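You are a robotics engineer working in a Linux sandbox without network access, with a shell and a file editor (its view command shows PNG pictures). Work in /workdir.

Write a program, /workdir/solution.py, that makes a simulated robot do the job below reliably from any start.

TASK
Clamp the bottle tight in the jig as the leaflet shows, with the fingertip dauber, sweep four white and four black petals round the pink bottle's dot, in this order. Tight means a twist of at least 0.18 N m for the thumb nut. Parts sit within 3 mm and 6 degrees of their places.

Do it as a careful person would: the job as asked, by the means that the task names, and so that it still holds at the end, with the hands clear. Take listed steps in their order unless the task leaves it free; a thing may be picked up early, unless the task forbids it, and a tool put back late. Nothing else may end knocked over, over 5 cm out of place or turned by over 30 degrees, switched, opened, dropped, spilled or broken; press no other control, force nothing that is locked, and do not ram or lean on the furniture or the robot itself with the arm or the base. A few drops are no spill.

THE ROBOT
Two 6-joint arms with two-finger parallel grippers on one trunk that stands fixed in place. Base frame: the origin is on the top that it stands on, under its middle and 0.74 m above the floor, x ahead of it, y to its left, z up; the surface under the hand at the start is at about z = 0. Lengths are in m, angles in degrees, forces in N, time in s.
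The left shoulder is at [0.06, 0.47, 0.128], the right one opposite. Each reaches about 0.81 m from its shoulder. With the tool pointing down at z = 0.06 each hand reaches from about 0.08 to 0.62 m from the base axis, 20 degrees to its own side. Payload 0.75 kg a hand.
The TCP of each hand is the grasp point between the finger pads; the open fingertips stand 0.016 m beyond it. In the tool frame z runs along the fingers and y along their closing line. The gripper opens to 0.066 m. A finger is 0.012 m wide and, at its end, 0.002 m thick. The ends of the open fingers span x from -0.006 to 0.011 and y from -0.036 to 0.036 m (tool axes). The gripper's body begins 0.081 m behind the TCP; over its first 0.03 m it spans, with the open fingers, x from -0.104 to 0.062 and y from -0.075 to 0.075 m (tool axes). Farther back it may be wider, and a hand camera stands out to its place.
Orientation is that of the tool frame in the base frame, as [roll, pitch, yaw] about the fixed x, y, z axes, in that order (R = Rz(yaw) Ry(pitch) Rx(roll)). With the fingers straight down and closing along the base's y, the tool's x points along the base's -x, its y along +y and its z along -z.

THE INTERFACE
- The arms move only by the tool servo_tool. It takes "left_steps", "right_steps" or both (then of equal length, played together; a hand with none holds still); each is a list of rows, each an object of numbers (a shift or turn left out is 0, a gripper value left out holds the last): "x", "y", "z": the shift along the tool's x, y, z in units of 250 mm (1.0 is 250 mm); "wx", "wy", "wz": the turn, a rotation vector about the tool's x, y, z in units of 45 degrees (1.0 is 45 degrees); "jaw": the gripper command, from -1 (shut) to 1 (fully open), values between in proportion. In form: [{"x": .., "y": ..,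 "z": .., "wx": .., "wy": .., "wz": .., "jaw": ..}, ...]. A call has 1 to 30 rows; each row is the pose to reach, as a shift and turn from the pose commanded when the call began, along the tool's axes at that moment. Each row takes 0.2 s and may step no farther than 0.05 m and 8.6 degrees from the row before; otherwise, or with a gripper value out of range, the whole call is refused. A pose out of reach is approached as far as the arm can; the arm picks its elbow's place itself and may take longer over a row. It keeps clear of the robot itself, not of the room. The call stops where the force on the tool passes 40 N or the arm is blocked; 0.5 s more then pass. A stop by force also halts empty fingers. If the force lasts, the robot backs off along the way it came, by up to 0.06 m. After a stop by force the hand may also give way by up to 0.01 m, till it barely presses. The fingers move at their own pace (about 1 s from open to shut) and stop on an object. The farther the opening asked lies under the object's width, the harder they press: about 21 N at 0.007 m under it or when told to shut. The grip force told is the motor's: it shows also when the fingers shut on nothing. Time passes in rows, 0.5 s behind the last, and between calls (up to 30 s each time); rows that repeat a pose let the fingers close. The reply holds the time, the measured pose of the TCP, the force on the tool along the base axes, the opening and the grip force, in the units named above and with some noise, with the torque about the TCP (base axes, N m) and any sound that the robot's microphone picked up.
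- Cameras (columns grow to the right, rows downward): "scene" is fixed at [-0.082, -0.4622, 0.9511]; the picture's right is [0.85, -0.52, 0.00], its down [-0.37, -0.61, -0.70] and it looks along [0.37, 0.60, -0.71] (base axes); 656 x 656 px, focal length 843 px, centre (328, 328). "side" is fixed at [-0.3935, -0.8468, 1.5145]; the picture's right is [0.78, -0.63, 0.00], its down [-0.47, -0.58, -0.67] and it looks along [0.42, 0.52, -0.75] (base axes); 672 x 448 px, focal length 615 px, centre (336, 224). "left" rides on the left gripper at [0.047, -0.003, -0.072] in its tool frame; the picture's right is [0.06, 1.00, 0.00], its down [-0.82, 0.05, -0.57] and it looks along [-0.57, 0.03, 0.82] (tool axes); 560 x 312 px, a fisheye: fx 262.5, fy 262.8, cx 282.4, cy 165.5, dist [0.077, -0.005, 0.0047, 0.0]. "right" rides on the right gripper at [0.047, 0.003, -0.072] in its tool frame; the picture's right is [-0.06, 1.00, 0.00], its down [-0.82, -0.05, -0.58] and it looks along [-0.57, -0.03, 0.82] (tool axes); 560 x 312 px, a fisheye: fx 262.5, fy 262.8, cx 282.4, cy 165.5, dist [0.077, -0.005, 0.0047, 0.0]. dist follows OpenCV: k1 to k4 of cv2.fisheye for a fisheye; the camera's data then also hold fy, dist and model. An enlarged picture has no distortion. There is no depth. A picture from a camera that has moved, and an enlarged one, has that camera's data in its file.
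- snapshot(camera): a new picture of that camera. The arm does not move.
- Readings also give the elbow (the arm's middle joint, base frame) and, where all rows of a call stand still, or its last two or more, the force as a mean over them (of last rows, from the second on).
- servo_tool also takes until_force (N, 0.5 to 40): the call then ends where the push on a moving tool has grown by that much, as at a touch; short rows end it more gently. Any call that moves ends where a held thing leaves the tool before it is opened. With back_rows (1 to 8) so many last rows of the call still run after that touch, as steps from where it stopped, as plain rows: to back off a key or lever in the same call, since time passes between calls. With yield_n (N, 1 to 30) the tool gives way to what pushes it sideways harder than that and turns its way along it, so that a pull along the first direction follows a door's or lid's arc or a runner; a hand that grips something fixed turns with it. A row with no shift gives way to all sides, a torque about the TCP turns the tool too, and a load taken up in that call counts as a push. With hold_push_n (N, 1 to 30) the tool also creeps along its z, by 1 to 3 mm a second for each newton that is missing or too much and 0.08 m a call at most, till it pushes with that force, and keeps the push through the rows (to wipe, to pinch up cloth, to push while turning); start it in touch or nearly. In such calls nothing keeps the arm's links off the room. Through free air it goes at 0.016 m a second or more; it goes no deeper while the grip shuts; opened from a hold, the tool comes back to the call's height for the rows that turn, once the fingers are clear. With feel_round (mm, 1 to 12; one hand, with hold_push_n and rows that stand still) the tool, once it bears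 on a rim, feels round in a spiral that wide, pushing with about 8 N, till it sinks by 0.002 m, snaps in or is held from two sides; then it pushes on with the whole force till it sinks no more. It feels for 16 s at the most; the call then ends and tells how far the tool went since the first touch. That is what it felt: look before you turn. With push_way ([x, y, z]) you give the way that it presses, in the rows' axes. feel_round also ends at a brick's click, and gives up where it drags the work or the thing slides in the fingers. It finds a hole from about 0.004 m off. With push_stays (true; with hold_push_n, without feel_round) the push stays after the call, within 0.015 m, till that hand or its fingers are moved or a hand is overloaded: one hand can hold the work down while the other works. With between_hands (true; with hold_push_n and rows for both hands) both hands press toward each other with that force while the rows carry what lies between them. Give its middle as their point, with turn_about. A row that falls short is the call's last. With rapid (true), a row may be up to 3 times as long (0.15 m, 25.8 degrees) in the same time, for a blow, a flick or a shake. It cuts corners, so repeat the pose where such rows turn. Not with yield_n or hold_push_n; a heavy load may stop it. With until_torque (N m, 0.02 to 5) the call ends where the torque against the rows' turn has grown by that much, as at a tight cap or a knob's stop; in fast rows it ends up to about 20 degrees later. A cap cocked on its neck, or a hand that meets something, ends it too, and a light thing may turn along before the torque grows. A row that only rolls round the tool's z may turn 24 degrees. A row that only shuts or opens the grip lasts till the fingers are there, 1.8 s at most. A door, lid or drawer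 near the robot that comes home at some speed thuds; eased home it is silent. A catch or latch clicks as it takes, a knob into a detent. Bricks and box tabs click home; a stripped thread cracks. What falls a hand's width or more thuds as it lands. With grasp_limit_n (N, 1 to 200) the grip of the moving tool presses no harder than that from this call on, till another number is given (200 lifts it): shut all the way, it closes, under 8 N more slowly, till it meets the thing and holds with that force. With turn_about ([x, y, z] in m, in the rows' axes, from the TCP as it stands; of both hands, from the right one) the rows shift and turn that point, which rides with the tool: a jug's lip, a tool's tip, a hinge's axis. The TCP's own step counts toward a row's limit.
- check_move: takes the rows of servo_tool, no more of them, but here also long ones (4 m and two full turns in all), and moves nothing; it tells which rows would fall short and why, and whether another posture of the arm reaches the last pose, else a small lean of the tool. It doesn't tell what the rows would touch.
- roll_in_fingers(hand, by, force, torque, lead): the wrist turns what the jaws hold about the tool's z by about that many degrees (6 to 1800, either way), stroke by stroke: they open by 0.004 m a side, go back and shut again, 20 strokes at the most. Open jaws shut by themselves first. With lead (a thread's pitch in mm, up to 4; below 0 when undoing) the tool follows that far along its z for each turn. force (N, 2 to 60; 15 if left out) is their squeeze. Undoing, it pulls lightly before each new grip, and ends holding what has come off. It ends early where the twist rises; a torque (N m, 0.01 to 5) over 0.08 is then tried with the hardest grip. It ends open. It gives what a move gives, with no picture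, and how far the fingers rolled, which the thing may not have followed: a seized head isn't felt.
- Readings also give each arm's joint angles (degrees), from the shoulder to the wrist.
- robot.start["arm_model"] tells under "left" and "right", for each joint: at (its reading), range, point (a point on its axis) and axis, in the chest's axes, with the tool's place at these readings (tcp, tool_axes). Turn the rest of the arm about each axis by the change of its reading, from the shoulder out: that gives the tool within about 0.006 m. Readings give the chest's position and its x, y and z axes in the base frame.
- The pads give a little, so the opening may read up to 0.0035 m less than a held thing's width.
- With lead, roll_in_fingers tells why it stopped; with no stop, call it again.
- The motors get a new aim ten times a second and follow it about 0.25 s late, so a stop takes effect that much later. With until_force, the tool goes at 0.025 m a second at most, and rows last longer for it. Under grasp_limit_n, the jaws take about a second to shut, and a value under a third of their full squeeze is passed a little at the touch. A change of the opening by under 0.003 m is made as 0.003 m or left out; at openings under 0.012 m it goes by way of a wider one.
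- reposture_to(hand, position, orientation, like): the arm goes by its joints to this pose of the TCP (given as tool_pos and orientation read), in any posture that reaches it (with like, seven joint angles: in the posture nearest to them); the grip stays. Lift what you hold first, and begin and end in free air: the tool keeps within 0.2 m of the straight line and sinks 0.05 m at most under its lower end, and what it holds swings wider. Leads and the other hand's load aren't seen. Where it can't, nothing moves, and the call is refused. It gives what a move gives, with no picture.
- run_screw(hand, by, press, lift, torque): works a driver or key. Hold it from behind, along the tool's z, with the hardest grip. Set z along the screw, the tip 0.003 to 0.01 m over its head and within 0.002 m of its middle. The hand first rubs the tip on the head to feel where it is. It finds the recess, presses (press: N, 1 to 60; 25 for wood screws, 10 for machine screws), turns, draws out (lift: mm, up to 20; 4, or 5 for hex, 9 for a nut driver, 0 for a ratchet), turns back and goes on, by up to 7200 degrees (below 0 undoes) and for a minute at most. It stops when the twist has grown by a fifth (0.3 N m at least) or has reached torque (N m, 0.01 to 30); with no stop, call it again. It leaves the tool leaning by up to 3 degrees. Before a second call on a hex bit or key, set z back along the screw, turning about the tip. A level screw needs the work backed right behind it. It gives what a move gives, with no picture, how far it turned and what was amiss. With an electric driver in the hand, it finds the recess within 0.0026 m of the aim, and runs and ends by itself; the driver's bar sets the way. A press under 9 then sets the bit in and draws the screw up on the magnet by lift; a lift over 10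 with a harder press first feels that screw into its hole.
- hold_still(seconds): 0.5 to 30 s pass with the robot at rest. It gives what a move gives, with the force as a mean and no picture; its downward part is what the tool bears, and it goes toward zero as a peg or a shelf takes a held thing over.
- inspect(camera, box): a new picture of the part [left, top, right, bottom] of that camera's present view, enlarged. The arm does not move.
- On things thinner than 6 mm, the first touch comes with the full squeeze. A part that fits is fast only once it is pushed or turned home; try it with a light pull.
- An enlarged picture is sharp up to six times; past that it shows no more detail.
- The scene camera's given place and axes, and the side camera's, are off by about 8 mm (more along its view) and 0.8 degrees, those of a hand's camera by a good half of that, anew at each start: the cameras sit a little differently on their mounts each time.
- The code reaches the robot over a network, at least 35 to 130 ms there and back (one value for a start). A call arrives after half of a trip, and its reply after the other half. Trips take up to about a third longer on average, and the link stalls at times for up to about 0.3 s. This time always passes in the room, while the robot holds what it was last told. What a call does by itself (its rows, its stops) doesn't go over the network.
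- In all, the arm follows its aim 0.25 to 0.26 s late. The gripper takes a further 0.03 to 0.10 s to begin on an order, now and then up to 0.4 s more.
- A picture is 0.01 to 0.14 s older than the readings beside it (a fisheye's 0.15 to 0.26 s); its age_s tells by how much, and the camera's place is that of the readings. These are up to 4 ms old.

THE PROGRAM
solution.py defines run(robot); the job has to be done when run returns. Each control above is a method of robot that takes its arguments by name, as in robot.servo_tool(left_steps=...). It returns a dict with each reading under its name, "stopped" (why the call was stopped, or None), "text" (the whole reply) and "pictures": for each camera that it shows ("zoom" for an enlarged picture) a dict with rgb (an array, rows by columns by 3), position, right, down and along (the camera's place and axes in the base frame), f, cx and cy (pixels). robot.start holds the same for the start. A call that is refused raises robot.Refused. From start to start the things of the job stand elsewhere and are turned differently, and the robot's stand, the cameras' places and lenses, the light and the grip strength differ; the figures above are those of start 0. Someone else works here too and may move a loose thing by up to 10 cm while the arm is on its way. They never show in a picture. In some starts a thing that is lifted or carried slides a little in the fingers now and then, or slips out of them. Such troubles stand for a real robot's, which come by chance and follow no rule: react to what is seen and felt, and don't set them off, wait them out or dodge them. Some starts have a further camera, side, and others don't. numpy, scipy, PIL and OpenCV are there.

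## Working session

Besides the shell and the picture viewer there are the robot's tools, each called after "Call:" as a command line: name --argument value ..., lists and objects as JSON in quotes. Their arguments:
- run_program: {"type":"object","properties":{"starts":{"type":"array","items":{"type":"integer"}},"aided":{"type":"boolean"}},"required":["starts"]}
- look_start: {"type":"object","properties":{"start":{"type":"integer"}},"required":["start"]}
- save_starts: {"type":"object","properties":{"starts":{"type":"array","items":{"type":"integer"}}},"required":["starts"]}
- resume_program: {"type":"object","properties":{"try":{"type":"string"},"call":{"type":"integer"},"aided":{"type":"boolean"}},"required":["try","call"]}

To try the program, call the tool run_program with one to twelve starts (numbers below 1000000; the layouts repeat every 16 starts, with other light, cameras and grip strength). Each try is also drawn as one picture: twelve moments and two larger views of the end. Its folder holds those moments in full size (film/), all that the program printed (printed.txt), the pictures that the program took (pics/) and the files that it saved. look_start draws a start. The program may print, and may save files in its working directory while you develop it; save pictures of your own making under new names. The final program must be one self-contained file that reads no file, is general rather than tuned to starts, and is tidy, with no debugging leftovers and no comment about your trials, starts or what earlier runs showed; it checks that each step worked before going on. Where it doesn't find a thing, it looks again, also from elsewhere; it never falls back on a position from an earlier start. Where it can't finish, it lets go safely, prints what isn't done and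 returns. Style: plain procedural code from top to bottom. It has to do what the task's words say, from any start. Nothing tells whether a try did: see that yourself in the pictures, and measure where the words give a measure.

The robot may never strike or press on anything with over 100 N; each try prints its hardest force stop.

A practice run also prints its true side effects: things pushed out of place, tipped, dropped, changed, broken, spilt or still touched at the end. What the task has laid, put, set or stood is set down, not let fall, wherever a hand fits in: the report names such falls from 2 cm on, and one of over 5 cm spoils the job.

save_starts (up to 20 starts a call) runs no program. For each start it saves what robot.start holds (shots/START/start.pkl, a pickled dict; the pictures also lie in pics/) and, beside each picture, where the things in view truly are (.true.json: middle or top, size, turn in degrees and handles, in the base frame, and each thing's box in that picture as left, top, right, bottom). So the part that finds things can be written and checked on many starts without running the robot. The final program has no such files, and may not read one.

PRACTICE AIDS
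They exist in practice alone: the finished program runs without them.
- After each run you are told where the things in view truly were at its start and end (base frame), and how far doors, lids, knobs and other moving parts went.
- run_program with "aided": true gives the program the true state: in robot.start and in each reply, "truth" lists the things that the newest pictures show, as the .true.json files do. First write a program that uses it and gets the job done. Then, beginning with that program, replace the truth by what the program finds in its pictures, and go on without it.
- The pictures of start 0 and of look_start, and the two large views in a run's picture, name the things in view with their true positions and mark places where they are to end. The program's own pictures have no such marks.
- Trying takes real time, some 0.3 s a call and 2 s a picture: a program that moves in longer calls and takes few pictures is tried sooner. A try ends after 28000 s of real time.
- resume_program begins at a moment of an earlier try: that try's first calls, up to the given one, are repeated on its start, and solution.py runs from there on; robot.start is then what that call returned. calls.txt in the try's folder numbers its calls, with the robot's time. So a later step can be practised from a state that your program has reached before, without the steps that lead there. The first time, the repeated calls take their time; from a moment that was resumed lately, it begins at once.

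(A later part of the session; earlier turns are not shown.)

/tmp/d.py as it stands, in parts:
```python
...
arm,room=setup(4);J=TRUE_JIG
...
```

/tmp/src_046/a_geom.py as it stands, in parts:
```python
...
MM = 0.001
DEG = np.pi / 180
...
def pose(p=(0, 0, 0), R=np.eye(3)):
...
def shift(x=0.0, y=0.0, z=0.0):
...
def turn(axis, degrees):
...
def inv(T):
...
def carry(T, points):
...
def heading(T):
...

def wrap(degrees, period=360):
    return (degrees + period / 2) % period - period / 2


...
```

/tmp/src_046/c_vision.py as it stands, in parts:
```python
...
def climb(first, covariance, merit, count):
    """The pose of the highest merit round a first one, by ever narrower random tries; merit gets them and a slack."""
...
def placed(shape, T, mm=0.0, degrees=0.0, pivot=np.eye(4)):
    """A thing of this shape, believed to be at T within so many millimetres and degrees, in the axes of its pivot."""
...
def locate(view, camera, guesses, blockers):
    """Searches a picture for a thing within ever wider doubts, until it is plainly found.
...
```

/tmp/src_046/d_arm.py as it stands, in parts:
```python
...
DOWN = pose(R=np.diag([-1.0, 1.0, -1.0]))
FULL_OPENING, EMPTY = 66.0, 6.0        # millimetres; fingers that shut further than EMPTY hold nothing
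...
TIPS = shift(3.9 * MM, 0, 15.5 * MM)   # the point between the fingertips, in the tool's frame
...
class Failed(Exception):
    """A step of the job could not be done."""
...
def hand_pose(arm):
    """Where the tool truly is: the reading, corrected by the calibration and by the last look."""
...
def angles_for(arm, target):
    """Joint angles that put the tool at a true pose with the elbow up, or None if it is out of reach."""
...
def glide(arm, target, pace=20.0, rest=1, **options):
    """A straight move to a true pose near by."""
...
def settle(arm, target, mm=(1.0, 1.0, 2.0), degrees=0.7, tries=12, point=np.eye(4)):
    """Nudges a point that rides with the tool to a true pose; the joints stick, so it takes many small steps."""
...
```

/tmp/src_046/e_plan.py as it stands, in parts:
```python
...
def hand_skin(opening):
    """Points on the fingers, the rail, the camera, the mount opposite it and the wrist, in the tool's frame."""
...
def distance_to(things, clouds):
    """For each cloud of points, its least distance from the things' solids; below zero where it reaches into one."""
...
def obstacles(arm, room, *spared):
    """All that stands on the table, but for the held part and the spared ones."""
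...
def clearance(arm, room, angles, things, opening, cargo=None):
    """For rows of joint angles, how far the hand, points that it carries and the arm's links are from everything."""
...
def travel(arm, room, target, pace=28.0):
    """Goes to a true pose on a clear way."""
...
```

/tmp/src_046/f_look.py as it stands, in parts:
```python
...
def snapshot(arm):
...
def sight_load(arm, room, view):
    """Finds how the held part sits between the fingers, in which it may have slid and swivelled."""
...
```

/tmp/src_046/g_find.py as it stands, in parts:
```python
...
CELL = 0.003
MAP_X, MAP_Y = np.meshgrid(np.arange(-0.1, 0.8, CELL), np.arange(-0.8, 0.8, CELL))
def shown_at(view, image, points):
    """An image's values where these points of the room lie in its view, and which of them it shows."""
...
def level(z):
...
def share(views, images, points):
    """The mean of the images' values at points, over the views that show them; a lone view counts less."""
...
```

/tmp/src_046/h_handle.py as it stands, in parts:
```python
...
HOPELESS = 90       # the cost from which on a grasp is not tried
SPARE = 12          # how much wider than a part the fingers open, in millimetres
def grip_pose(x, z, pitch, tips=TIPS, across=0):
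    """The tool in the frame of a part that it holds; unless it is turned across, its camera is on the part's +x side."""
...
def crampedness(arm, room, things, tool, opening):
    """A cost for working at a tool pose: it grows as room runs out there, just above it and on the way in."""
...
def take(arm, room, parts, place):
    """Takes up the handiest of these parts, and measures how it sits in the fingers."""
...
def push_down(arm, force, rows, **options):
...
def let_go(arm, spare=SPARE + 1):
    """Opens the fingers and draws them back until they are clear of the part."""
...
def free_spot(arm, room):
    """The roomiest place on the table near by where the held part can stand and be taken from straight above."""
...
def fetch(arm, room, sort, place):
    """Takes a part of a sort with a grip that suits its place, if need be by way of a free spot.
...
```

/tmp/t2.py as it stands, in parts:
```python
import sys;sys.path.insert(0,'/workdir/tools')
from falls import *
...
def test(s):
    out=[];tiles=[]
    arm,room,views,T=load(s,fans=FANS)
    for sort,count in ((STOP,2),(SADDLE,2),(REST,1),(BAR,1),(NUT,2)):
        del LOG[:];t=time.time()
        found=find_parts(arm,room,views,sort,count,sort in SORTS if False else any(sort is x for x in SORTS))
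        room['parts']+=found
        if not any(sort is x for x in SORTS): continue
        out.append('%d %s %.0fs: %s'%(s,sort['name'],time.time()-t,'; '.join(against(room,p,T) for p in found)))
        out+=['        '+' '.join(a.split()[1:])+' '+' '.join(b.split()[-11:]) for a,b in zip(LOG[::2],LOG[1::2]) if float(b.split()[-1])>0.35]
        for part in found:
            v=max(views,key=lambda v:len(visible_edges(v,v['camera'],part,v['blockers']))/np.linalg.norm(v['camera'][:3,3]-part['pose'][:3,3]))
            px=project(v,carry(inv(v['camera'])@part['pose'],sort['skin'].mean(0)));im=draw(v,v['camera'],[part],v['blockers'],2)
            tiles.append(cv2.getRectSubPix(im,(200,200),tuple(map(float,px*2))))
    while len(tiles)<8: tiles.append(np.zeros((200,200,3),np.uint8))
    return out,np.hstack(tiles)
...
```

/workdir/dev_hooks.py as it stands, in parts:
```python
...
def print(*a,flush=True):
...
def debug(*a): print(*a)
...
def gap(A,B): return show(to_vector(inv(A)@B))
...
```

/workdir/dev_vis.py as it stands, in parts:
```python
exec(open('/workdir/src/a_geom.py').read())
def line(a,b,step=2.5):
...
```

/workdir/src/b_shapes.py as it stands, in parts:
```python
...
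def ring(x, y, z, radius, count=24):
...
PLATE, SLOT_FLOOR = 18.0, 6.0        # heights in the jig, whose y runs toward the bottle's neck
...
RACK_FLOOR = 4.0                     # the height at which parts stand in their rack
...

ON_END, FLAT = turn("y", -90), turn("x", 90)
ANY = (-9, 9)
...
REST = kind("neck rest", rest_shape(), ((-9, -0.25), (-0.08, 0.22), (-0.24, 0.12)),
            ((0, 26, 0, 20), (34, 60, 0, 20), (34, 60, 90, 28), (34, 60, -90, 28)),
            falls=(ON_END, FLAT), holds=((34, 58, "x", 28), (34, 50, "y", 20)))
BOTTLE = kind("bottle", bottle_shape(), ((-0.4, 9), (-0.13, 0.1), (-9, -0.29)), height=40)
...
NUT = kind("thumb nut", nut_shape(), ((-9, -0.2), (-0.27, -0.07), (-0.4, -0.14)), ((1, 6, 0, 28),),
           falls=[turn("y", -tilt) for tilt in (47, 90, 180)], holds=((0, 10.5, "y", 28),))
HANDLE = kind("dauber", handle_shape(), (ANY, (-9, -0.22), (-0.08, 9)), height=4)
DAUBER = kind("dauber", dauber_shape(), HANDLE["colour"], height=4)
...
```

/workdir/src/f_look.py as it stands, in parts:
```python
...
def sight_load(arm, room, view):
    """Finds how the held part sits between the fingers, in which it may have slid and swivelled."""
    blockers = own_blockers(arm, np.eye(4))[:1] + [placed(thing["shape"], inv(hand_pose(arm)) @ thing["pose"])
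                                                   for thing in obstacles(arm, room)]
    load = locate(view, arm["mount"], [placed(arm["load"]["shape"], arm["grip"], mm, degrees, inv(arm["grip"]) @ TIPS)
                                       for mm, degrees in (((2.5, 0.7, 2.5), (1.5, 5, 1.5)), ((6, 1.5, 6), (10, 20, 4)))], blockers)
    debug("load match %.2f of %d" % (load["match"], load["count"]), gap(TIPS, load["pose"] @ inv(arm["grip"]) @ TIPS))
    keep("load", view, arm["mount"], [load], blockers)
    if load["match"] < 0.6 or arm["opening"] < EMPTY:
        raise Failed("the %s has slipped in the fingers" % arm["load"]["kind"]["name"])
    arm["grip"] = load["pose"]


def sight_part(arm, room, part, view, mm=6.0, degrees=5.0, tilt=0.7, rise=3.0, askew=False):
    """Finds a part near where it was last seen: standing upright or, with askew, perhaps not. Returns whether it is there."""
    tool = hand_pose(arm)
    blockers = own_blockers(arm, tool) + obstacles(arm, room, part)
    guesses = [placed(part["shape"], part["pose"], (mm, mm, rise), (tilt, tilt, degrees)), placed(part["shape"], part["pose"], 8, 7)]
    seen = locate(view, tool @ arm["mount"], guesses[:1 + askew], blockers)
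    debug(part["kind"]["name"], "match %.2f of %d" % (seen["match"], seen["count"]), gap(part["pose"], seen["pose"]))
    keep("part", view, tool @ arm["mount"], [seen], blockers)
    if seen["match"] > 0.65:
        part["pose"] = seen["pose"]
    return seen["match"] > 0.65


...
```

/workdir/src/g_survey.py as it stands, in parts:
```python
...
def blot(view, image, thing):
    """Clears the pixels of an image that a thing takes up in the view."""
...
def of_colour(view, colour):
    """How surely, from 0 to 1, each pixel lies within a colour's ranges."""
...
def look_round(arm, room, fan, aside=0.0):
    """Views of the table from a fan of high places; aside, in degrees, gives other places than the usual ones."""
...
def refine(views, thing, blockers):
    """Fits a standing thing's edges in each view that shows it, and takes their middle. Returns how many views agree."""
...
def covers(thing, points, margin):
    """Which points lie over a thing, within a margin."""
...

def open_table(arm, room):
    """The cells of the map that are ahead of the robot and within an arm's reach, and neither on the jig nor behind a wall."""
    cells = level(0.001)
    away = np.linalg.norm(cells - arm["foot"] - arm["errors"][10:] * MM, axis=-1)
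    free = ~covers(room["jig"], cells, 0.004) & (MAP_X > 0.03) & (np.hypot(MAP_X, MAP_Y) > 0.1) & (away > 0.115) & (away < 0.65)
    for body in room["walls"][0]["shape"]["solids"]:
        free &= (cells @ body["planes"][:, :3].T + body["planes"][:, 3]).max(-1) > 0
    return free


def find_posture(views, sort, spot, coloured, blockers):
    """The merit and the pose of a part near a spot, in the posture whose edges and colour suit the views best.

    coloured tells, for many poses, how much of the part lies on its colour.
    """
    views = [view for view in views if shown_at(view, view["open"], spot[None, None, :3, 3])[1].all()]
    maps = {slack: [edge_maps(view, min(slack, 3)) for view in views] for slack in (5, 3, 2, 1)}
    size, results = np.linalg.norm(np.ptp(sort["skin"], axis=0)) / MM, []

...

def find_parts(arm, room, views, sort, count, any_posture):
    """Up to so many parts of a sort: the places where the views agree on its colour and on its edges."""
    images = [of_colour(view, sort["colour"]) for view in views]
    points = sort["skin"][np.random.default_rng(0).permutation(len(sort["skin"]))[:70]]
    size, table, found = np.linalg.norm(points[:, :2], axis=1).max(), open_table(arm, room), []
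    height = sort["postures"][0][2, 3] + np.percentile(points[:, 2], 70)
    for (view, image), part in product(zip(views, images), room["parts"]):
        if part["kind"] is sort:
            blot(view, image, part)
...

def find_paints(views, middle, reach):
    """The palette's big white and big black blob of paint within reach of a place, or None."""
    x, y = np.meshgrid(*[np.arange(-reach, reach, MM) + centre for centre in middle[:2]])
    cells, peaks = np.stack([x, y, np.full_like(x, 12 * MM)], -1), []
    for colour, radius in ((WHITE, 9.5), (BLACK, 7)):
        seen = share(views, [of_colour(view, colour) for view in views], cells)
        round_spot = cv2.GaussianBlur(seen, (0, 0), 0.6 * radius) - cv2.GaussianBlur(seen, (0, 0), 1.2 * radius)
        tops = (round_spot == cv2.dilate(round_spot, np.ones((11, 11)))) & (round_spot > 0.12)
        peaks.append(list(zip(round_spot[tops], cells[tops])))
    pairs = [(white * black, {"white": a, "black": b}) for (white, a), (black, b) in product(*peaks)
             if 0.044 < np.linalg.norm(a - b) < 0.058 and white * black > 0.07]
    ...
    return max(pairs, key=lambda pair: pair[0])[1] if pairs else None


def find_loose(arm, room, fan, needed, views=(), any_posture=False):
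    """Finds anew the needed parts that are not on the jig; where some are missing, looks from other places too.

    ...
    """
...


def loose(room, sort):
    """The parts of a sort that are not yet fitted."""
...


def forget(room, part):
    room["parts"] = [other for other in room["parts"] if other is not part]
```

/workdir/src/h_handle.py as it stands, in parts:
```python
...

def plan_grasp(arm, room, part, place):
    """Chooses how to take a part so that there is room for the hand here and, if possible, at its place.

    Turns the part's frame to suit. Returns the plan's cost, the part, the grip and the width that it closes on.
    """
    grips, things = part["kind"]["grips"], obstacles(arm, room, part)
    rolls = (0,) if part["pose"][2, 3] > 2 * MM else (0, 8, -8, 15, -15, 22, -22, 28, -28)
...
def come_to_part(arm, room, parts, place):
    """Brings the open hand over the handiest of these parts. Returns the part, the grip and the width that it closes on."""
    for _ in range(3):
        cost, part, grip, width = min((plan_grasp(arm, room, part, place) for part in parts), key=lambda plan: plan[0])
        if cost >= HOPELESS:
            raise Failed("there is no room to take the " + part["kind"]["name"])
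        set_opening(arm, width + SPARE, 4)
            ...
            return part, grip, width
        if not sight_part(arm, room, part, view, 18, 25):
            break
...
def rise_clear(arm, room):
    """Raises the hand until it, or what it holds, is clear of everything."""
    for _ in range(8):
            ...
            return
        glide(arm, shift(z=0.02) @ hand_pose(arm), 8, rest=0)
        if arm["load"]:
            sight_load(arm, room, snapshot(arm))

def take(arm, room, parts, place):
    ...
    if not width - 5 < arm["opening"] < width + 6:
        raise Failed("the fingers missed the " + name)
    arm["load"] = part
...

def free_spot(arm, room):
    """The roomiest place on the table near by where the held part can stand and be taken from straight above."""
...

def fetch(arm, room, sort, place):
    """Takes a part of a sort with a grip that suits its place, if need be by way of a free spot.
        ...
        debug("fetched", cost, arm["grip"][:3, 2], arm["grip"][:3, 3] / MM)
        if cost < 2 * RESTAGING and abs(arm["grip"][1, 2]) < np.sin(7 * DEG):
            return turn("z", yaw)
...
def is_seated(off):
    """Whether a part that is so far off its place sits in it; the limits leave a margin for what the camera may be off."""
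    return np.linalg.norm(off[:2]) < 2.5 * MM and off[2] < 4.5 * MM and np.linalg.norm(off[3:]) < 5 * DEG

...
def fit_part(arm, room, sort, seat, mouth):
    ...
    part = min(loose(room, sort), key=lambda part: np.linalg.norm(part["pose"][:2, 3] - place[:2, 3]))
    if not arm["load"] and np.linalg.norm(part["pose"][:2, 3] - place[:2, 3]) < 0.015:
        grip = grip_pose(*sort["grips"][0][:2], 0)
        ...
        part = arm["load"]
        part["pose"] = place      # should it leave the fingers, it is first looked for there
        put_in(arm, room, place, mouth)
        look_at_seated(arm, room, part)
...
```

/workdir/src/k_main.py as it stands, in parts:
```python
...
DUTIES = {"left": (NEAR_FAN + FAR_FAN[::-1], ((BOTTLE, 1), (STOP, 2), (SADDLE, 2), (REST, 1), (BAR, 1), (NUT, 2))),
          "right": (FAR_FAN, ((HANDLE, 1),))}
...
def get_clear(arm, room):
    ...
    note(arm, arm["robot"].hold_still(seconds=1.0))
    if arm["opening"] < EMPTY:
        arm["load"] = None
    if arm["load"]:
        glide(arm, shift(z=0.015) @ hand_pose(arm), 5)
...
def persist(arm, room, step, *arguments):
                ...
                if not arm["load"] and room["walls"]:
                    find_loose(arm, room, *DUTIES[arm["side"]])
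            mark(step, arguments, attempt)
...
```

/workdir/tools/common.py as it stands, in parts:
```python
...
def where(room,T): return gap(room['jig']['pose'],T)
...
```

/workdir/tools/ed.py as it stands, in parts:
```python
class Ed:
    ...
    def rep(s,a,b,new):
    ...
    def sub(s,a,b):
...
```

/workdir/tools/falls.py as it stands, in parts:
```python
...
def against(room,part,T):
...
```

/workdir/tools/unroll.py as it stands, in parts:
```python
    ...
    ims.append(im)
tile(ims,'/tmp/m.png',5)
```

```bash
cd /workdir; cat > /tmp/e2.py <<'E'
import sys;sys.path.insert(0,'/workdir/tools')
from ed import Ed
e=Ed('a_geom.py')
e.sub('''def wrap(degrees''','''def lean_of(T):
    """The angle between a frame's z and straight down."""
    return np.arccos(np.clip(-T[2, 2], -1, 1)) / DEG


def wrap(degrees''')
e=Ed('b_shapes.py')
e.sub('for tilt in (47, 90, 180)]','for tilt in (47, 90)]')
e.sub('''ON_END, FLAT =''','''def has_fallen(part):
    return lean_of(part["pose"]) < 160


ON_END, FLAT =''')
e=Ed('f_look.py')
e.rep('''    load = locate(view, arm["mount"], [placed(''','''    debug("load match''','''    guesses = [placed(arm["load"]["shape"], arm["grip"], mm, degrees, inv(arm["grip"]) @ TIPS)
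               for mm, degrees in (((2.5, 0.7, 2.5), (1.5, 5, 1.5)), ((6, 1.5, 6), (10, 20, 4)), ((10, 1.5, 10), (10, 45, 4)))]
    load = locate(view, arm["mount"], guesses[:2], blockers)
    if load["match"] < 0.6:
        load = locate(view, arm["mount"], guesses[2:], blockers)
''')
e.sub('''standing upright or, with askew, perhaps not. Returns''','''tilted as it was or, with askew, perhaps not. Returns''')
e.sub('''    guesses = [placed(part["shape"], part["pose"], (mm, mm, rise), (tilt, tilt, degrees)), placed(part["shape"], part["pose"], 8, 7)]
''','''    tilt, room_axes = 4.0 if has_fallen(part) else tilt, pose(R=part["pose"][:3, :3].T)
    guesses = [placed(part["shape"], part["pose"], (mm, mm, rise), (tilt, tilt, degrees), room_axes),
               placed(part["shape"], part["pose"], 8, 7)]
''')
e=Ed('g_survey.py')
e.sub('''def open_table(arm, room):
    """The cells of the map that are ahead of the robot and within an arm's reach, and neither on the jig nor behind a wall."""''',
'''def open_table(arm, room, with_jig=False):
    """The cells of the map that are ahead of the robot, within an arm's reach and not behind a wall."""''')
e.sub('''    free = ~covers(room["jig"], cells, 0.004) & (MAP_X > 0.03) & (np.hypot(MAP_X, MAP_Y) > 0.1) & (away > 0.115) & (away < 0.65)
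''','''    free = (MAP_X > 0.03) & (np.hypot(MAP_X, MAP_Y) > 0.1) & (away > 0.115) & (away < 0.65)
    free &= with_jig | ~covers(room["jig"], cells, 0.004)
''')
e.rep('def find_parts(','def find_paints(','''def find_parts(arm, room, views, sort, count, any_posture, with_jig):
    """Up to so many parts of a sort: the places where the views agree on its colour and on its edges."""
    images = [of_colour(view, sort["colour"]) for view in views]
    points = sort["skin"][np.random.default_rng(0).permutation(len(sort["skin"]))[:70]]
    size, table, found = np.linalg.norm(points[:, :2], axis=1).max(), open_table(arm, room, with_jig), []
    heights = [sort["postures"][0][2, 3] + np.percentile(points[:, 2], 70)] + [0.012] * any_posture + [0.03] * with_jig
    for (view, image), part in product(zip(views, images), room["parts"]):
        if part["kind"] is sort:
            blot(view, image, part)

    def coloured(tries, _=None, points=points):
        return share(views, images, points @ tries[:, :3, :3].transpose(0, 2, 1) + tries[:, None, :3, 3]).mean(1)

    while len(found) < count + 6 and sum(score > 0.75 for score, _ in found) < count:
        evidence = np.max([share(views, images, level(z)) for z in heights], 0)
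        evidence = (cv2.GaussianBlur(evidence, (0, 0), 1.5) - cv2.GaussianBlur(evidence, (0, 0), size / CELL + 3)) * table
        cell = np.unravel_index(evidence.argmax(), evidence.shape)
        if evidence[cell] < 0.15:
            break
        spot = shift(MAP_X[cell], MAP_Y[cell])
        if any_posture:
            score, T = find_posture(views, sort, on_floor(room, spot), coloured, room["parts"])
            if sort is NUT and T[2, 2] > 0.9 and coloured(T[None], points=ring(0, 0, 17, 5.8)[:, :3])[0] < 0.4:
                T = T @ shift(z=17 * MM) @ turn("y", 180)      # its brass boss is on top
            part = {**placed(sort["shape"], T), "kind": sort}
        else:
            T = climb(spot @ sort["postures"][0], np.diag([size / 2, size / 2, 0, 0, 0, 2]) ** 2, coloured, 700)
            part = {**placed(sort["shape"], on_floor(room, T)), "kind": sort}
            agreeing = refine(views, part, room["parts"]) if coloured(part["pose"][None])[0] > 0.3 else 0
            score = coloured(part["pose"][None])[0] + (0.1 * min(agreeing, 3) if agreeing else -0.18)
        found.append((score, part))
        debug("   ", sort["name"], where(room, part["pose"]), "peak %.2f score %.2f" % (evidence[cell], score))
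        table &= ~covers(part, level(0), 0.005) & (np.hypot(MAP_X - MAP_X[cell], MAP_Y - MAP_Y[cell]) > 0.015)
        for view, image in zip(views, images):
            blot(view, image, part)
    return [part for score, part in sorted(found, key=lambda entry: -entry[0])[:count] if score > 0.5]


''')
e.sub('''def find_posture(''','''def on_floor(room, T):
    """A pose over the table, raised where the rack or the jig's plate lies under it."""
    floors = [(rack, RACK_FLOOR) for rack in room["racks"]] + [(room["jig"], PLATE)]
    return shift(z=sum(height * MM for thing, height in floors if covers(thing, T[:3, 3], 0))) @ T


def find_posture(''')
e.rep('def find_loose(','def loose(','''def find_loose(arm, room, fan, needed, views=(), upset=False):
    """Finds anew the needed parts that are not in the jig; where some are missing, looks from other places too.

    After an upset, parts may have fallen over, also on the jig's plate. Returns the views.
    """
    kept = [part for part in room["parts"] if part is arm["load"] or not any(part["kind"] is sort for sort, _ in needed)
            or (covers(room["jig"], part["pose"][:3, 3], 0) and not has_fallen(part))]
    views = list(views)
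    for aside in (0, 10):
        if aside or not views:
            views += look_round(arm, room, fan, aside)
        room["parts"], missing = list(kept), 0
        for sort, count in needed:
            count -= sum(part["kind"] is sort for part in kept)
            any_posture = upset and bool(sort["holds"])
            found = find_parts(arm, room, views, sort, count, any_posture, any_posture and aside > 0) if count else []
            room["parts"] += found
            missing += count - len(found)
        if not missing:
            break
    return views


''')
e=Ed('h_handle.py')
e.sub('''def plan_grasp(arm, room, part, place):''','''def awkwardness(tool, opening):
    """A cost for the hand's lean and for nearing the table: the farther behind the fingertips, the more room it wants."""
    points = hand_skin(round(opening))
    over_table = (carry(tool, points)[:, 2] + 0.12 * (points[:, 2] - TIPS[2, 3])).min() / MM
    return 0.2 * lean_of(tool) + 2 * max(lean_of(tool) - 53, 0) + 5 * max(1 - over_table, 0)


def best_posture(sort, grip, opening):
    """The cost of setting a part down out of this grip, and the posture to set it in: the nearer to upright, the better."""
    choices = [(40 * rank + awkwardness(posture @ turn("z", yaw) @ grip, opening), posture @ turn("z", yaw))
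               for (rank, posture), yaw in product(enumerate(sort["postures"]), (0, 180))]
    return min(choices, key=lambda choice: choice[0])


def righting_grips(sort, lying):
    """The grips for a part that lies in this pose, the best first, each with its cost and the width that it closes on.

    The hand leans one way to take the part and the other way to set it down, which turns the part by a quarter.
    """
    closing_lines, choices = {"x": turn("z", 90), "y": np.eye(4), "z": turn("x", 90)}, []
    for (x, z, axis, width), yaw, side, pitch in product(sort["holds"], (0, 180), (0, 180), np.arange(0, 360, 7.5)):
        tips = turn("z", yaw) @ shift(x * MM, 0, z * MM) @ closing_lines[axis] @ turn("z", side) @ turn("y", pitch) @ DOWN
        if lean_of(lying @ tips) < 62 and abs((lying @ tips)[2, 1]) < 0.35:
            for depth in (6, 2):
                grip = tips @ shift(z=depth * MM) @ inv(TIPS)
                sight = 0.15 * lean_of(lying @ grip @ turn("y", -35))
                cost = awkwardness(lying @ grip, width + SPARE) + best_posture(sort, grip, width + SPARE)[0] + sight + 6 - depth
                choices.append((cost, grip, width))
    return sorted(choices, key=lambda choice: choice[0])


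def plan_righting(arm, room, part):
    """Chooses how to take a fallen part. Returns a plan as plan_grasp does."""
    best, things = (2 * HOPELESS, part, None, 0), obstacles(arm, room, part)
    for cost, grip, width in righting_grips(part["kind"], part["pose"]):
        if cost < best[0]:
            cramped = crampedness(arm, room, things, part["pose"] @ grip, width + SPARE)
            if cramped < HOPELESS and cost + cramped < best[0]:
                best = cost + cramped, part, grip, width
    debug("righting", where(room, part["pose"]), "%.1f" % best[0], best[3], best[2] is not None and (lean_of(part["pose"] @ best[2]), lean_of(best_posture(part["kind"], best[2], best[3] + SPARE)[1] @ best[2])))
    return best


def plan_grasp(arm, room, part, place):''')
e.sub('''Returns the plan's cost, the part, the grip and the width that it closes on.
    """
''','''Returns the plan's cost, the part, the grip (None if there is none) and the width
    that it closes on.
    """
    if has_fallen(part):
        return plan_righting(arm, room, part)
''')
e.sub('''        cost, part, grip, width = min((plan_grasp(arm, room, part, place) for part in parts), key=lambda plan: plan[0])
        if cost >= HOPELESS:
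''','''        plans = [plan_grasp(arm, room, part, place) for part in parts]
        _, part, grip, width = min(plans, key=lambda plan: (plan[2] is None, plan[0]))
        if grip is None:
''')
e.sub('''view, 18, 25):''','''view, 18, 25, askew=True):''')
e.sub('''    """Raises the hand until it, or what it holds, is clear of everything."""''','''    """Raises the hand until it, or what it holds, is clear of everything, as far as there is room above."""''')
e.sub('''            return
        glide(arm, shift(z=0.02) @ hand_pose(arm), 8, rest=0)
''','''            return
        above = angles_for(arm, shift(z=0.02) @ hand_pose(arm))
        if above is None:
            return
        here, higher = clearance(arm, room, np.array([arm["angles"], above]), [], arm["opening"])
        if higher < min(here - MM, 4 * MM):
            return
        glide(arm, shift(z=0.02) @ hand_pose(arm), 8, rest=0)
''')
e.sub('''        raise Failed("the fingers missed the " + name)''','''        forget(room, part)
        raise Failed("the fingers missed the " + name)''')
e.rep('def free_spot(','def fetch(','''def free_spot(arm, room, posture):
    """The roomiest place on the table near by where the held part can be set in a posture and be taken again."""
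    sort, here = arm["load"]["kind"], hand_pose(arm)[:3, 3]
    things, opening = obstacles(arm, room), min(round(arm["opening"]) + 30, FULL_OPENING)
    tool = posture @ inv(arm["grip"])
    next_grip = grip_pose(*sort["grips"][0][:2], 0) if posture[2, 2] > 0.9 else righting_grips(sort, posture)[0][1]
    spots = np.array([pose(arm["foot"]) @ turn("z", bearing) @ shift(radius) @ turn("z", yaw) for bearing, radius, yaw
                      in product(range(-85, 10, 6), np.arange(0.22, 0.37, 0.02), range(0, 360, 45))])
    cloud = np.concatenate([carry(posture, sort["skin"])] + [carry(T, hand_skin(opening)[::6]) for T in (tool, posture @ next_grip)])
    merits = distance_to(things + room["walls"], np.array([carry(spot, cloud) for spot in spots]))
    best = np.inf, None
    for count, k in enumerate(np.argsort(0.03 * np.linalg.norm(spots[:, :3, 3] - here, axis=1) - merits)[:300]):
        cost = sum(crampedness(arm, room, things, spots[k] @ T, opening) for T in (tool, tool @ shift(z=-0.06), posture @ next_grip))
        best = min(best, (cost, k), key=lambda choice: choice[0])
        if best[0] < count / 10:
            break
    debug("spot cost", best[0], count, merits[best[1]] if best[1] is not None else None)
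    if best[0] > HOPELESS:
        raise Failed("there is no free spot for the " + sort["name"])
    return spots[best[1]]


def set_aside(arm, room):
    """Sets the held part on a free spot of the table: upright, or as near to that as the grip allows."""
    part = arm["load"]
    posture = best_posture(part["kind"], inv(arm["grip"]), arm["opening"] + SPARE)[1]
    spot = free_spot(arm, room, posture)
    debug("set aside at", where(room, spot), 180 - lean_of(posture), lean_of(posture @ inv(arm["grip"])))
    travel(arm, room, shift(z=0.03) @ spot @ posture @ inv(arm["grip"]))
    for height in (0.02, 0.006):
        sight_load(arm, room, snapshot(arm))
        settle(arm, shift(z=height) @ spot, (4, 4, 2), 1.0, point=arm["grip"] @ inv(posture))
    push_down(arm, 3, 8)
    debug("down", gap(spot, hand_pose(arm) @ arm["grip"] @ inv(posture)))
    let_go(arm)
    spot = part["pose"] @ inv(posture)
    part["pose"] = shift(*spot[:2, 3]) @ turn("z", heading(spot)) @ posture


''')
e.sub('''    for _ in range(3):
        if not arm["load"]:
            take(''','''    for _ in range(5):
        if not arm["load"]:
            take(''')
e.sub('''abs(arm["grip"][1, 2]) < np.sin(7 * DEG):''','''abs(arm["grip"][1, 2]) < np.sin(7 * DEG) and lean_of(arm["grip"]) < 36:''')
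e.sub('''2.5 * MM and off[2] < 4.5 * MM and''','''2.5 * MM and abs(off[2]) < 4.5 * MM and''')
e.sub('''      # should it leave the fingers, it is first looked for there
        put_in''','''      # should it leave the fingers near by, it is first looked for there
        put_in''')
e.sub('''    if not arm["load"] and np.linalg.norm(part["pose"][:2, 3] - place[:2, 3]) < 0.015:''','''    if not arm["load"] and not has_fallen(part) and np.linalg.norm(part["pose"][:2, 3] - place[:2, 3]) < 0.015:''')
e=Ed('k_main.py')
e.sub('''    if arm["opening"] < EMPTY:
        arm["load"] = None
''','''    if arm["load"] and arm["opening"] < EMPTY:
        lost, arm["load"] = arm["load"], None
        astray = np.linalg.norm((hand_pose(arm) @ arm["grip"] - lost["pose"])[:2, 3]) > 0.02
        if lost["kind"] is DAUBER or (astray and lost["kind"] is not BOTTLE):
            forget(room, lost)
''')
e.sub('''find_loose(arm, room, *DUTIES[arm["side"]])''','''find_loose(arm, room, *DUTIES[arm["side"]], upset=True)''')
E
python3 /tmp/e2.py && ./build.sh tools/common.py && sed -i 's/find_parts(arm,room,views,sort,count,sort in SORTS if False else any(sort is x for x in SORTS))/find_parts(arm,room,views,sort,count,any(sort is x for x in SORTS),len(sys.argv)>4 and any(sort is x for x in SORTS))/' /tmp/t2.py && time python3 /tmp/t2.py "[STOP,SADDLE,REST,BAR,NUT]" "(10,20)" "(0,1,2,5,6,9)" | cut -c1-170
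```

```text
0 end stop 15s: off [ 1. -0.  0.] tilt 0/0; off [-2.  1.  1.] tilt 99/106
        {0: 0.84, 2: 0.67, 1: 0.48} [ 155.75 275.86 4. -0. -0. -178.59] peak 0.64 score 0.84
        {2: 0.8, 1: 0.62, 0: 0.34} [134.81 328.14 25.16 69.66 -85.69 -74.8 ] peak 0.58 score 0.80
0 saddle 24s: off [ 0.  0. -0.] tilt 0/0
        {1: 0.4, 2: 0.36, 0: 0.23} saddle [211.09 135.65 29.26 57.2 -79.52 82.77] peak 0.83 score 0.40
        {0: 0.82, 1: 0.57, 2: 0.21} [ 11.21 288. 0. -0. -0. -108.41] peak 0.76 score 0.82
0 neck rest 7s: off [1. 0. 0.] tilt 0/0
        {0: 0.9, 1: 0.48, 2: 0.27} rest [-93.35 195.18 0. -0. -0. -56.05] peak 0.71 score 0.90
0 clamp bar 5s: off [-1.  1.  0.] tilt 0/0
        {0: 1.12, 2: 0.98, 1: 0.63} [ -79.06 362.37 0. -0. -0. -113.12] peak 0.81 score 1.12
0 thumb nut 17s: off [ 0.  1. -0.] tilt 0/0; off [ 0.  1. -1.] tilt 45/47
        {0: 0.82, 1: 0.69, 2: 0.61} [ 192.2 470.44 0. -0. -0. -133.33] peak 0.75 score 0.82
        {1: 0.8, 0: 0.72, 2: 0.58} [ 80.81 138.96 3.78 -15.19 -43.61 -37.49] peak 0.74 score 0.80
1 end stop 16s: off [ 2.  1. -2.] tilt 92/90; off [ 2.  0. -1.] tilt 84/90
        {2: 1.11, 1: 0.63, 0: 0.38} stop [264.37 471.22 5.28 91.8 1.09 -1.99] peak 0.61 score 1.11
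        {2: 0.83, 1: 0.48, 0: 0.34} stop [163.17 296.25 15.25 36.4 98.69 109.87] peak 0.61 score 0.83
1 saddle 11s: off [-0.  1.  0.] tilt 92/90; off [-1.  0. -0.] tilt 0/0
        {0: 0.77, 1: 0.46, 2: 0.28} [ 78.32 204.4 0. 0. 0. 159.23] peak 0.80 score 0.77
        {2: 0.94, 1: 0.49, 0: 0.44} [ 24.48 345.9 6.8 50.37 -95.19 -92.65] peak 0.79 score 0.94
1 neck rest 37s: 
        {2: 0.48, 1: 0.11, 0: 0.08} rest [-149.06 238.62 8.66 18.64 -110.21 -134.03] peak 0.61 score 0.48
        {2: 0.36, 1: 0.23, 0: 0.16} rest [282.68 348.09 20.1 93.34 81.19 28.74] peak 0.60 score 0.36
1 clamp bar 6s: off [-0.  1.  0.] tilt 0/0
        {0: 0.93, 2: 0.79, 1: 0.54} bar [-151.48 250.57 0. -0. 0. 13.91] peak 0.84 score 0.93
1 thumb nut 50s: off [-1. -1. -1.] tilt 180/180; off [-1. -0.  1.] tilt 90/90
        {2: 0.55, 1: 0.46, 0: 0.4} [ 68.93 119.77 13.67 -80.5 -63.39 -83.66] peak 0.61 score 0.55
        {0: 0.67, 1: 0.61, 2: 0.45} 84.35 408.5 17. 167.09 66.94 -0. ] peak 0.49 score 0.67
2 end stop 17s: off [1. 1. 0.] tilt 0/0; off [ 2. -0. -4.] tilt 99/104
        {0: 0.86, 1: 0.49, 2: 0.29} [ 155.5 376.49 4. -0. -0. -179.39] peak 0.62 score 0.86
        {2: 0.83, 1: 0.36, 0: 0.25} stop [182.71 320.27 19.01 80.77 66.06 50.55] peak 0.62 score 0.83
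2 saddle 13s: off [-1.  1. -0.] tilt 0/0; off [ 0. -1.  0.] tilt 90/90
        {0: 0.83, 1: 0.57, 2: 0.32} [ 1.16 357.65 0. -0. 0. 46.61] peak 0.81 score 0.83
        {2: 0.79, 1: 0.37, 0: 0.3} saddle [102.77 40.07 6.16 67.68 -71.26 -72.36] peak 0.80 score 0.79
2 neck rest 7s: off [-0.  0.  0.] tilt 0/0
        {0: 0.95, 1: 0.41, 2: 0.3} rest [-83.04 267.49 0. -0. 0. -11.17] peak 0.73 score 0.95
2 clamp bar 6s: off [0. 1. 0.] tilt 0/0
        {0: 0.96, 2: 0.79, 1: 0.61} [ 102.14 442.16 0. -0. -0. -117.34] peak 0.84 score 0.96
2 thumb nut 48s: off [ 1. -0. -0.] tilt 0/0; off [ 0.  1. -2.] tilt 86/90
        {0: 0.81, 1: 0.67, 2: 0.51} [ 56.78 261.53 0. -0. -0. -129.13] peak 0.67 score 0.81
        {2: 0.56, 1: 0.37, 0: 0.28} [ 11.69 421.3 10.59 -9.25 -85.26 6.55] peak 0.55 score 0.56
        {1: 0.41, 2: 0.35, 0: 0.34} nut [398.81 487.36 3.09 17.47 -48.06 48.66] peak 0.28 score 0.41
5 end stop 26s: off [2. 2. 0.] tilt 0/0; off [-1.  1. -4.] tilt 0/13
        {0: 0.58, 1: 0.51, 2: 0.32} stop [158.15 275.84 4. -0. -0. -0.72] peak 0.69 score 0.58
        {0: 0.83, 1: 0.51, 2: 0.31} [ 156.68 376.39 4. 0. -0. -179.99] peak 0.66 score 0.83
5 saddle 13s: off [-1. -0. -0.] tilt 0/0; off [ 0.  1. -0.] tilt 0/0
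        {0: 0.84, 1: 0.46, 2: 0.33} saddle [-175.5 156.81 0. -0. -0. -74.04] peak 0.79 score 0.84
        {0: 0.78, 2: 0.54, 1: 0.41} saddle [159.2 456.6 0. -0. 0. 144.44] peak 0.77 score 0.78
5 neck rest 7s: off [-0.  1.  0.] tilt 0/0
        {0: 0.93, 1: 0.47, 2: 0.28} rest [-11.11 244.54 0. -0. -0. -33.68] peak 0.71 score 0.93
5 clamp bar 5s: off [-1.  2.  0.] tilt 0/0
        {0: 0.89, 2: 0.77, 1: 0.47} bar [-51.66 368.8 0. -0. -0. -10.79] peak 0.82 score 0.89
5 thumb nut 13s: off [-0.  2. -0.] tilt 0/0; off [ 1.  0. -0.] tilt 0/0
        {0: 0.84, 1: 0.73, 2: 0.54} nut [135.21 166.46 0. -0. 0. 110.63] peak 0.67 score 0.84
        {0: 0.85, 1: 0.68, 2: 0.65} nut [-41.18 471.98 0. -0. 0. 156.05] peak 0.67 score 0.85
6 end stop 17s: off [ 3.  4. -5.] tilt 98/100; off [-0.  1. -2.] tilt 74/112
        {1: 0.76, 0: 0.5, 2: 0.22} stop [250.03 278.58 25.53 1.45 -74.37 2.33] peak 0.68 score 0.76
        {2: 0.82, 0: 0.4, 1: 0.39} stop [138.21 394.49 17.05 26.6 114.8 93.44] peak 0.64 score 0.82
6 saddle 12s: off [ 0. -0. -2.] tilt 92/90; off [0. 1. 1.] tilt 92/90
        {2: 0.94, 1: 0.37, 0: 0.36} [ 18.84 284.93 5.38 60.55 -84.5 -80.24] peak 0.80 score 0.94
        {2: 0.85, 0: 0.43, 1: 0.35} [ 137.35 472.19 7.55 2.92 -127.79 -123.46] peak 0.76 score 0.85
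6 neck rest 15s: off [0. 1. 0.] tilt 0/0
        {0: 0.95, 2: 0.48, 1: 0.45} rest [-58.8 367.02 0. -0. 0. 43.66] peak 0.66 score 0.95
6 clamp bar 6s: off [-0.  2.  0.] tilt 0/0
        {0: 0.95, 2: 0.84, 1: 0.23} [ 46.87 457.24 0. -0. 0. 8.68] peak 0.84 score 0.95
6 thumb nut 45s: off [ 1.  2. -0.] tilt 0/0; off [-0. -0. -3.] tilt 48/47
        {0: 0.86, 1: 0.74, 2: 0.6} [ 11.01 391.77 0. -0. -0. -154.14] peak 0.71 score 0.86
        {1: 0.69, 0: 0.62, 2: 0.5} nut [-171.93 165.76 1.92 -1.28 -48.42 -12.44] peak 0.69 score 0.69
9 end stop 22s: off [ 1. -0.  0.] tilt 0/0; off [ 2. -2. -3.] tilt 89/90
        {2: 0.72, 1: 0.5, 0: 0.36} stop [150.66 375.15 16.44 88.7 5.53 3.92] peak 0.57 score 0.72
        {0: 0.76, 1: 0.44, 2: 0.27} 154.68 275. 4. -0. -0. -178.1 ] peak 0.72 score 0.76
9 saddle 14s: off [0. 0. 0.] tilt 89/90; off [-0.  1. -3.] tilt 86/90
        {2: 0.79, 1: 0.44, 0: 0.4} saddle [156.56 232.31 15.44 86.22 2.82 -5.38] peak 0.74 score 0.79
        {2: 0.85, 1: 0.37, 0: 0.35} saddle [111.47 156.88 5.65 20.35 115.62 118.04] peak 0.79 score 0.85
9 neck rest 6s: off [-0.  1.  0.] tilt 0/0
        {0: 0.8, 1: 0.41, 2: 0.27} [ 32.75 295.82 0. 0. 0. 127.95] peak 0.64 score 0.80
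9 clamp bar 5s: off [-0.  2. -0.] tilt 0/0
        {0: 0.83, 2: 0.76, 1: 0.31} [ 55.62 476.71 -0. 0. 0. 178.62] peak 0.81 score 0.83
9 thumb nut 44s: off [ 0.  1. -0.] tilt 0/0; off [ 2. -1. -0.] tilt 180/180
        {0: 0.74, 1: 0.69, 2: 0.5} [ -0.76 361.02 0. 0. 0. 116.13] peak 0.68 score 0.74
        {0: 0.63, 1: 0.52, 2: 0.32} [-179.45 156.48 17. 137.54 116.12 -0. ] peak 0.32 score 0.63
        {1: 0.37, 2: 0.35, 0: 0.32} [398.36 487.05 5.23 16.91 -46.3 43.7 ] peak 0.22 score 0.37
real	4m37.508s
user	8m40.693s
sys	0m4.729s
```

```bash
cd /workdir; cat > /tmp/t6.py <<'E'
import sys;sys.path.insert(0,'/workdir/tools')
from falls import *
s=int(sys.argv[1]);sort=eval(sys.argv[2])
arm,room,views,T=load(s,fans=(10,20))
for ap in (False,True):
    found=find_parts(arm,room,views,sort,int(sys.argv[3]),ap,False)
    print(ap,[against(room,p,T) for p in found])
ims=[np.hstack([v['rgb'],np.repeat((of_colour(v,sort['colour'])*255).astype(np.uint8)[...,None],3,2)]) for v in views]
sel=eval(sys.argv[4])
cv2.imwrite('/tmp/m.png',np.vstack([ims[k] for k in sel])[...,::-1])
E
python3 /tmp/t6.py 1 REST 1 "(4,7,8,9)" | cut -c1-150; grep -n "neck rest" runs/047_start1/log.txt | head
```

```text
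    neck rest [187.73  49.36   0.    -0.     0.    80.59] peak 0.68 score 0.20
    neck rest [ -46.64  476.44   -0.     -0.     -0.   -173.52] peak 0.64 score 0.36
    neck rest [ 167.39  454.97   -0.     -0.     -0.   -153.16] peak 0.62 score 1.24
False ['off [ 1.  1. -0.] tilt 0/0']
      postures {1: 0.32, 2: 0.19, 0: 0.05}
    neck rest [177.88  65.44  54.44  39.86 -97.62  75.54] peak 0.67 score 0.32
      postures {2: 0.48, 1: 0.11, 0: 0.08}
    neck rest [-149.06  238.62    8.66   18.64 -110.21 -134.03] peak 0.61 score 0.48
      postures {2: 0.16, 1: 0.13, 0: 0.02}
    neck rest [-44.   511.15  -6.02  48.4  -62.86 -13.93] peak 0.60 score 0.16
      postures {2: 0.27, 1: 0.17, 0: 0.15}
    neck rest [ 85.91 458.43  30.88  22.18 147.67  90.86] peak 0.62 score 0.27
      postures {1: 0.29, 2: 0.22, 0: 0.17}
    neck rest [  72.65  411.84   38.36 -111.98   32.16 -124.72] peak 0.63 score 0.29
      postures {1: -0.12, 0: -0.14, 2: -0.24}
    neck rest [-74.18 435.58  34.3  -22.58 -76.13 -56.66] peak 0.61 score -0.12
      postures {2: 0.36, 1: 0.23, 0: 0.16}
    neck rest [282.68 348.09  20.1   93.34  81.19  28.74] peak 0.60 score 0.36
True []
46:    neck rest [-58.64 482.82  -0.   155.32] peak 0.64 colour 0.52 views 0
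47:    neck rest [-108.37  478.59   -0.    139.19] peak 0.63 colour 0.33 views 0
48:    neck rest [ 188.13  451.82   -0.   -159.86] peak 0.60 colour 0.91 views 4
56:   T before neck rest [0.462, 0.56, 0.037] -70.0 0 [0.0, 0.074]
119:===== 11 take neck rest attempt 0 call 147 t 277.9
122:neck rest match 0.95 of 367 [ 0.57  0.34  2.29 -0.03 -0.03  0.28]
124:neck rest match 0.96 of 368 [-0.32  0.01 -0.77  0.06  0.35  0.13]
134:DROP neck rest from 0.03616078927386139 + 0
220:   T left neck rest [0.441, 0.564, 0.037] -63.0 0 [0.0, 0.074]
261:   T end neck rest [0.441, 0.564, 0.037] -63.0 0 [0.0, 0.074]
```

View /tmp/m.png

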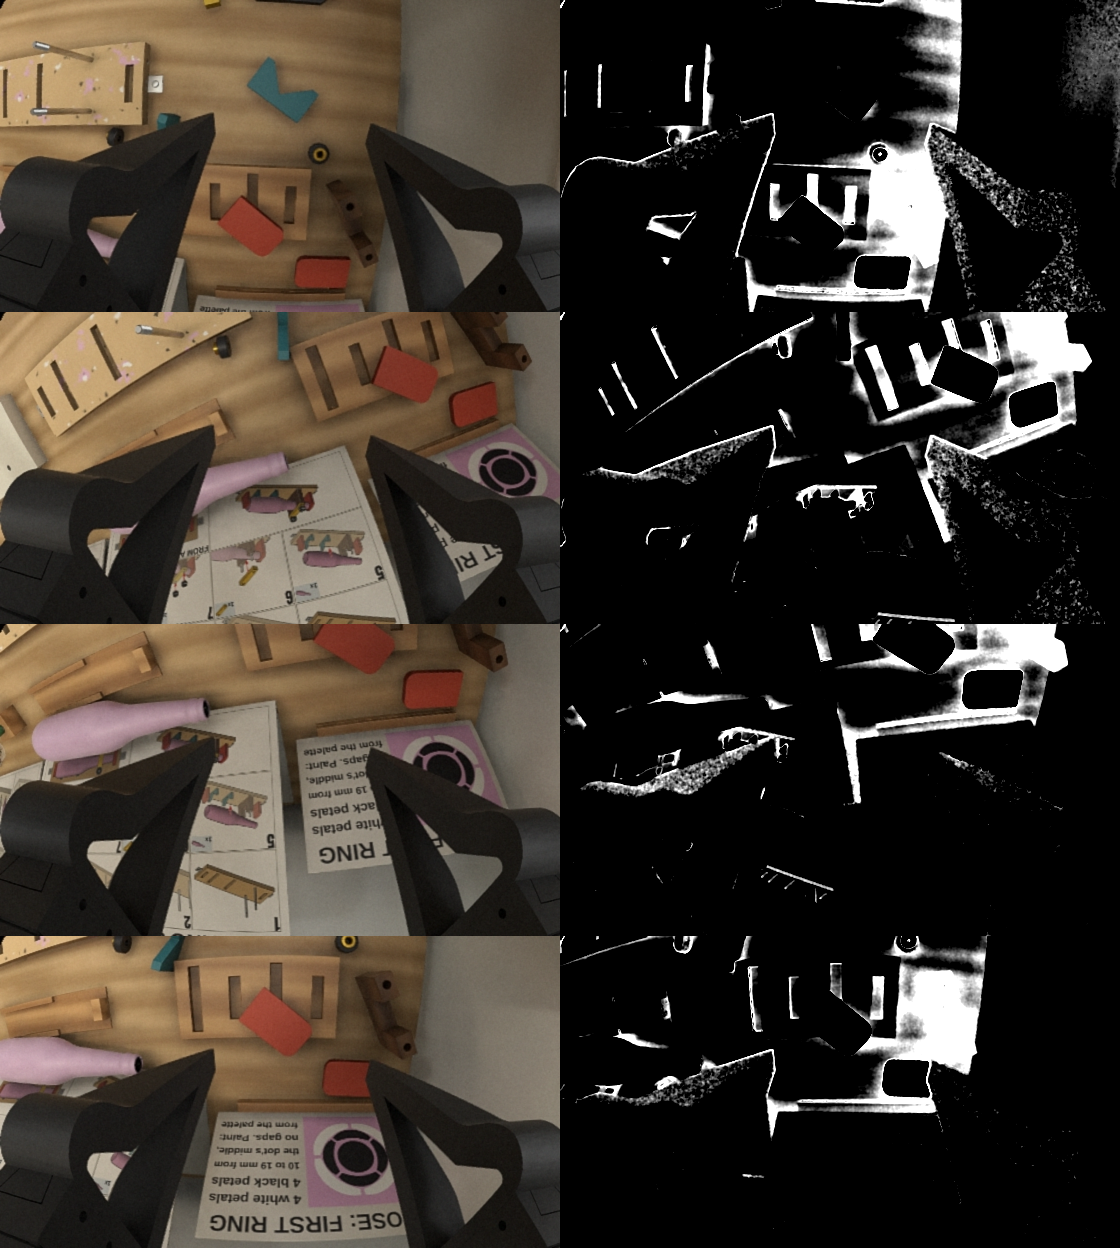

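```bash
cd /workdir; cat > /tmp/t7.py <<'E'
import sys;sys.path.insert(0,'/workdir/tools')
from falls import *
S.debug=lambda *a:None
for run,starts in (('047',(0,1,2,5,6,9)),('046',range(16,28))):
  for s in starts:
    d='/workdir/runs/%s_start%d/'%(run,s)
    st=pickle.load(open(d+'state_07.pkl','rb'))
    rest=[p for p in st['room']['parts'] if p['kind']['name']=='neck rest'][0]
    arm,room,views,T=load(s,run,fans=(0,10))
    P=carry(rest['pose'],np.array([(x,0,z) for x in(-34,34) for z in(20,35,50,60)]+[(x,0,20) for x in(-20,-10,0,10,20)])*MM)
    L=[];W=[]
    tab=open_table(arm,room)&~covers(rest,level(0),0.03)
    for v in views:
        t,sh=shown_at(v,v['tones'],P[None]);L+=list(t[sh])
        t,sh=shown_at(v,v['tones'],level(0));m=shown_at(v,of_colour(v,REST['colour']),level(0))[0]>0.5;W+=list(t[sh&tab&m])
    L=np.array(L);W=np.array(W)
    print(s,len(L),'rest L',np.percentile(L[:,0],(10,50,90)),'R',np.percentile(L[:,1],(10,50,90)),'Y',np.percentile(L[:,2],(10,50,90)),'| other',len(W),np.percentile(W[:,0],(10,25,50)),np.median(W[:,1:],0))
E
python3 /tmp/t7.py
```

```text
0 61 rest L [-0.9  -0.54 -0.31] R [-0.02  0.05  0.12] Y [-0.17 -0.09  0.02] | other 15747 [-0.64 -0.48 -0.36] [0.04 0.01]
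1 72 rest L [-1.09 -0.84 -0.59] R [0.02 0.09 0.13] Y [-0.11 -0.01  0.03] | other 24998 [-0.62 -0.47 -0.36] [0.04 0.02]
2 56 rest L [-0.8  -0.53 -0.17] R [-0.03  0.04  0.12] Y [-0.18 -0.1   0.05] | other 17622 [-0.64 -0.47 -0.36] [0.04 0.02]
5 65 rest L [-0.82 -0.57 -0.1 ] R [-0.03  0.04  0.12] Y [-0.17 -0.09  0.05] | other 17547 [-0.64 -0.48 -0.35] [0.04 0.02]
6 44 rest L [-0.78 -0.49 -0.26] R [-0.01  0.04  0.11] Y [-0.14 -0.09  0.02] | other 16092 [-0.6  -0.46 -0.35] [0.03 0.02]
9 55 rest L [-0.98 -0.78 -0.2 ] R [-0.04  0.07  0.16] Y [-0.16 -0.05  0.09] | other 19897 [-0.6  -0.45 -0.34] [0.05 0.03]
16 61 rest L [-0.83 -0.59 -0.26] R [-0.03  0.04  0.1 ] Y [-0.19 -0.1   0.02] | other 18484 [-0.6  -0.45 -0.35] [0.04 0.02]
17 70 rest L [-1.12 -0.84 -0.61] R [0.03 0.11 0.15] Y [-0.1   0.01  0.05] | other 18478 [-0.65 -0.48 -0.36] [0.05 0.03]
18 54 rest L [-0.89 -0.62 -0.25] R [-0.03  0.05  0.13] Y [-0.17 -0.08  0.04] | other 19348 [-0.59 -0.45 -0.35] [0.04 0.02]
19 56 rest L [-1.32 -0.7  -0.21] R [-0.04  0.02  0.15] Y [-0.2  -0.1   0.06] | other 14935 [-0.61 -0.47 -0.36] [0.04 0.01]
20 65 rest L [-1.37 -0.54 -0.14] R [-0.02  0.05  0.11] Y [-0.17 -0.09  0.01] | other 16193 [-0.64 -0.47 -0.35] [0.04 0.01]
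21 65 rest L [-0.81 -0.56 -0.16] R [-0.03  0.04  0.11] Y [-0.16 -0.11  0.05] | other 19000 [-0.6  -0.47 -0.36] [0.05 0.02]
22 41 rest L [-0.77 -0.49 -0.29] R [-0.02  0.02  0.11] Y [-0.18 -0.12  0.03] | other 19417 [-0.58 -0.45 -0.35] [0.05 0.02]
23 34 rest L [-0.82 -0.6  -0.4 ] R [-0.02  0.05  0.1 ] Y [-0.2  -0.1   0.02] | other 20279 [-0.6  -0.46 -0.34] [0.04 0.01]
24 63 rest L [-0.9  -0.51 -0.18] R [-0.03  0.05  0.14] Y [-0.17 -0.08  0.06] | other 16478 [-0.63 -0.47 -0.36] [0.04 0.02]
25 59 rest L [-0.95 -0.76 -0.16] R [-0.04  0.06  0.15] Y [-0.18 -0.06  0.07] | other 18654 [-0.63 -0.49 -0.36] [0.04 0.01]
26 50 rest L [-1.18 -0.82 -0.51] R [0.04 0.09 0.13] Y [-0.1  -0.03  0.04] | other 16604 [-0.59 -0.45 -0.35] [0.04 0.02]
27 62 rest L [-1.05 -0.72 -0.29] R [-0.02  0.06  0.15] Y [-0.15 -0.06  0.07] | other 18946 [-0.61 -0.47 -0.35] [0.05 0.02]
```

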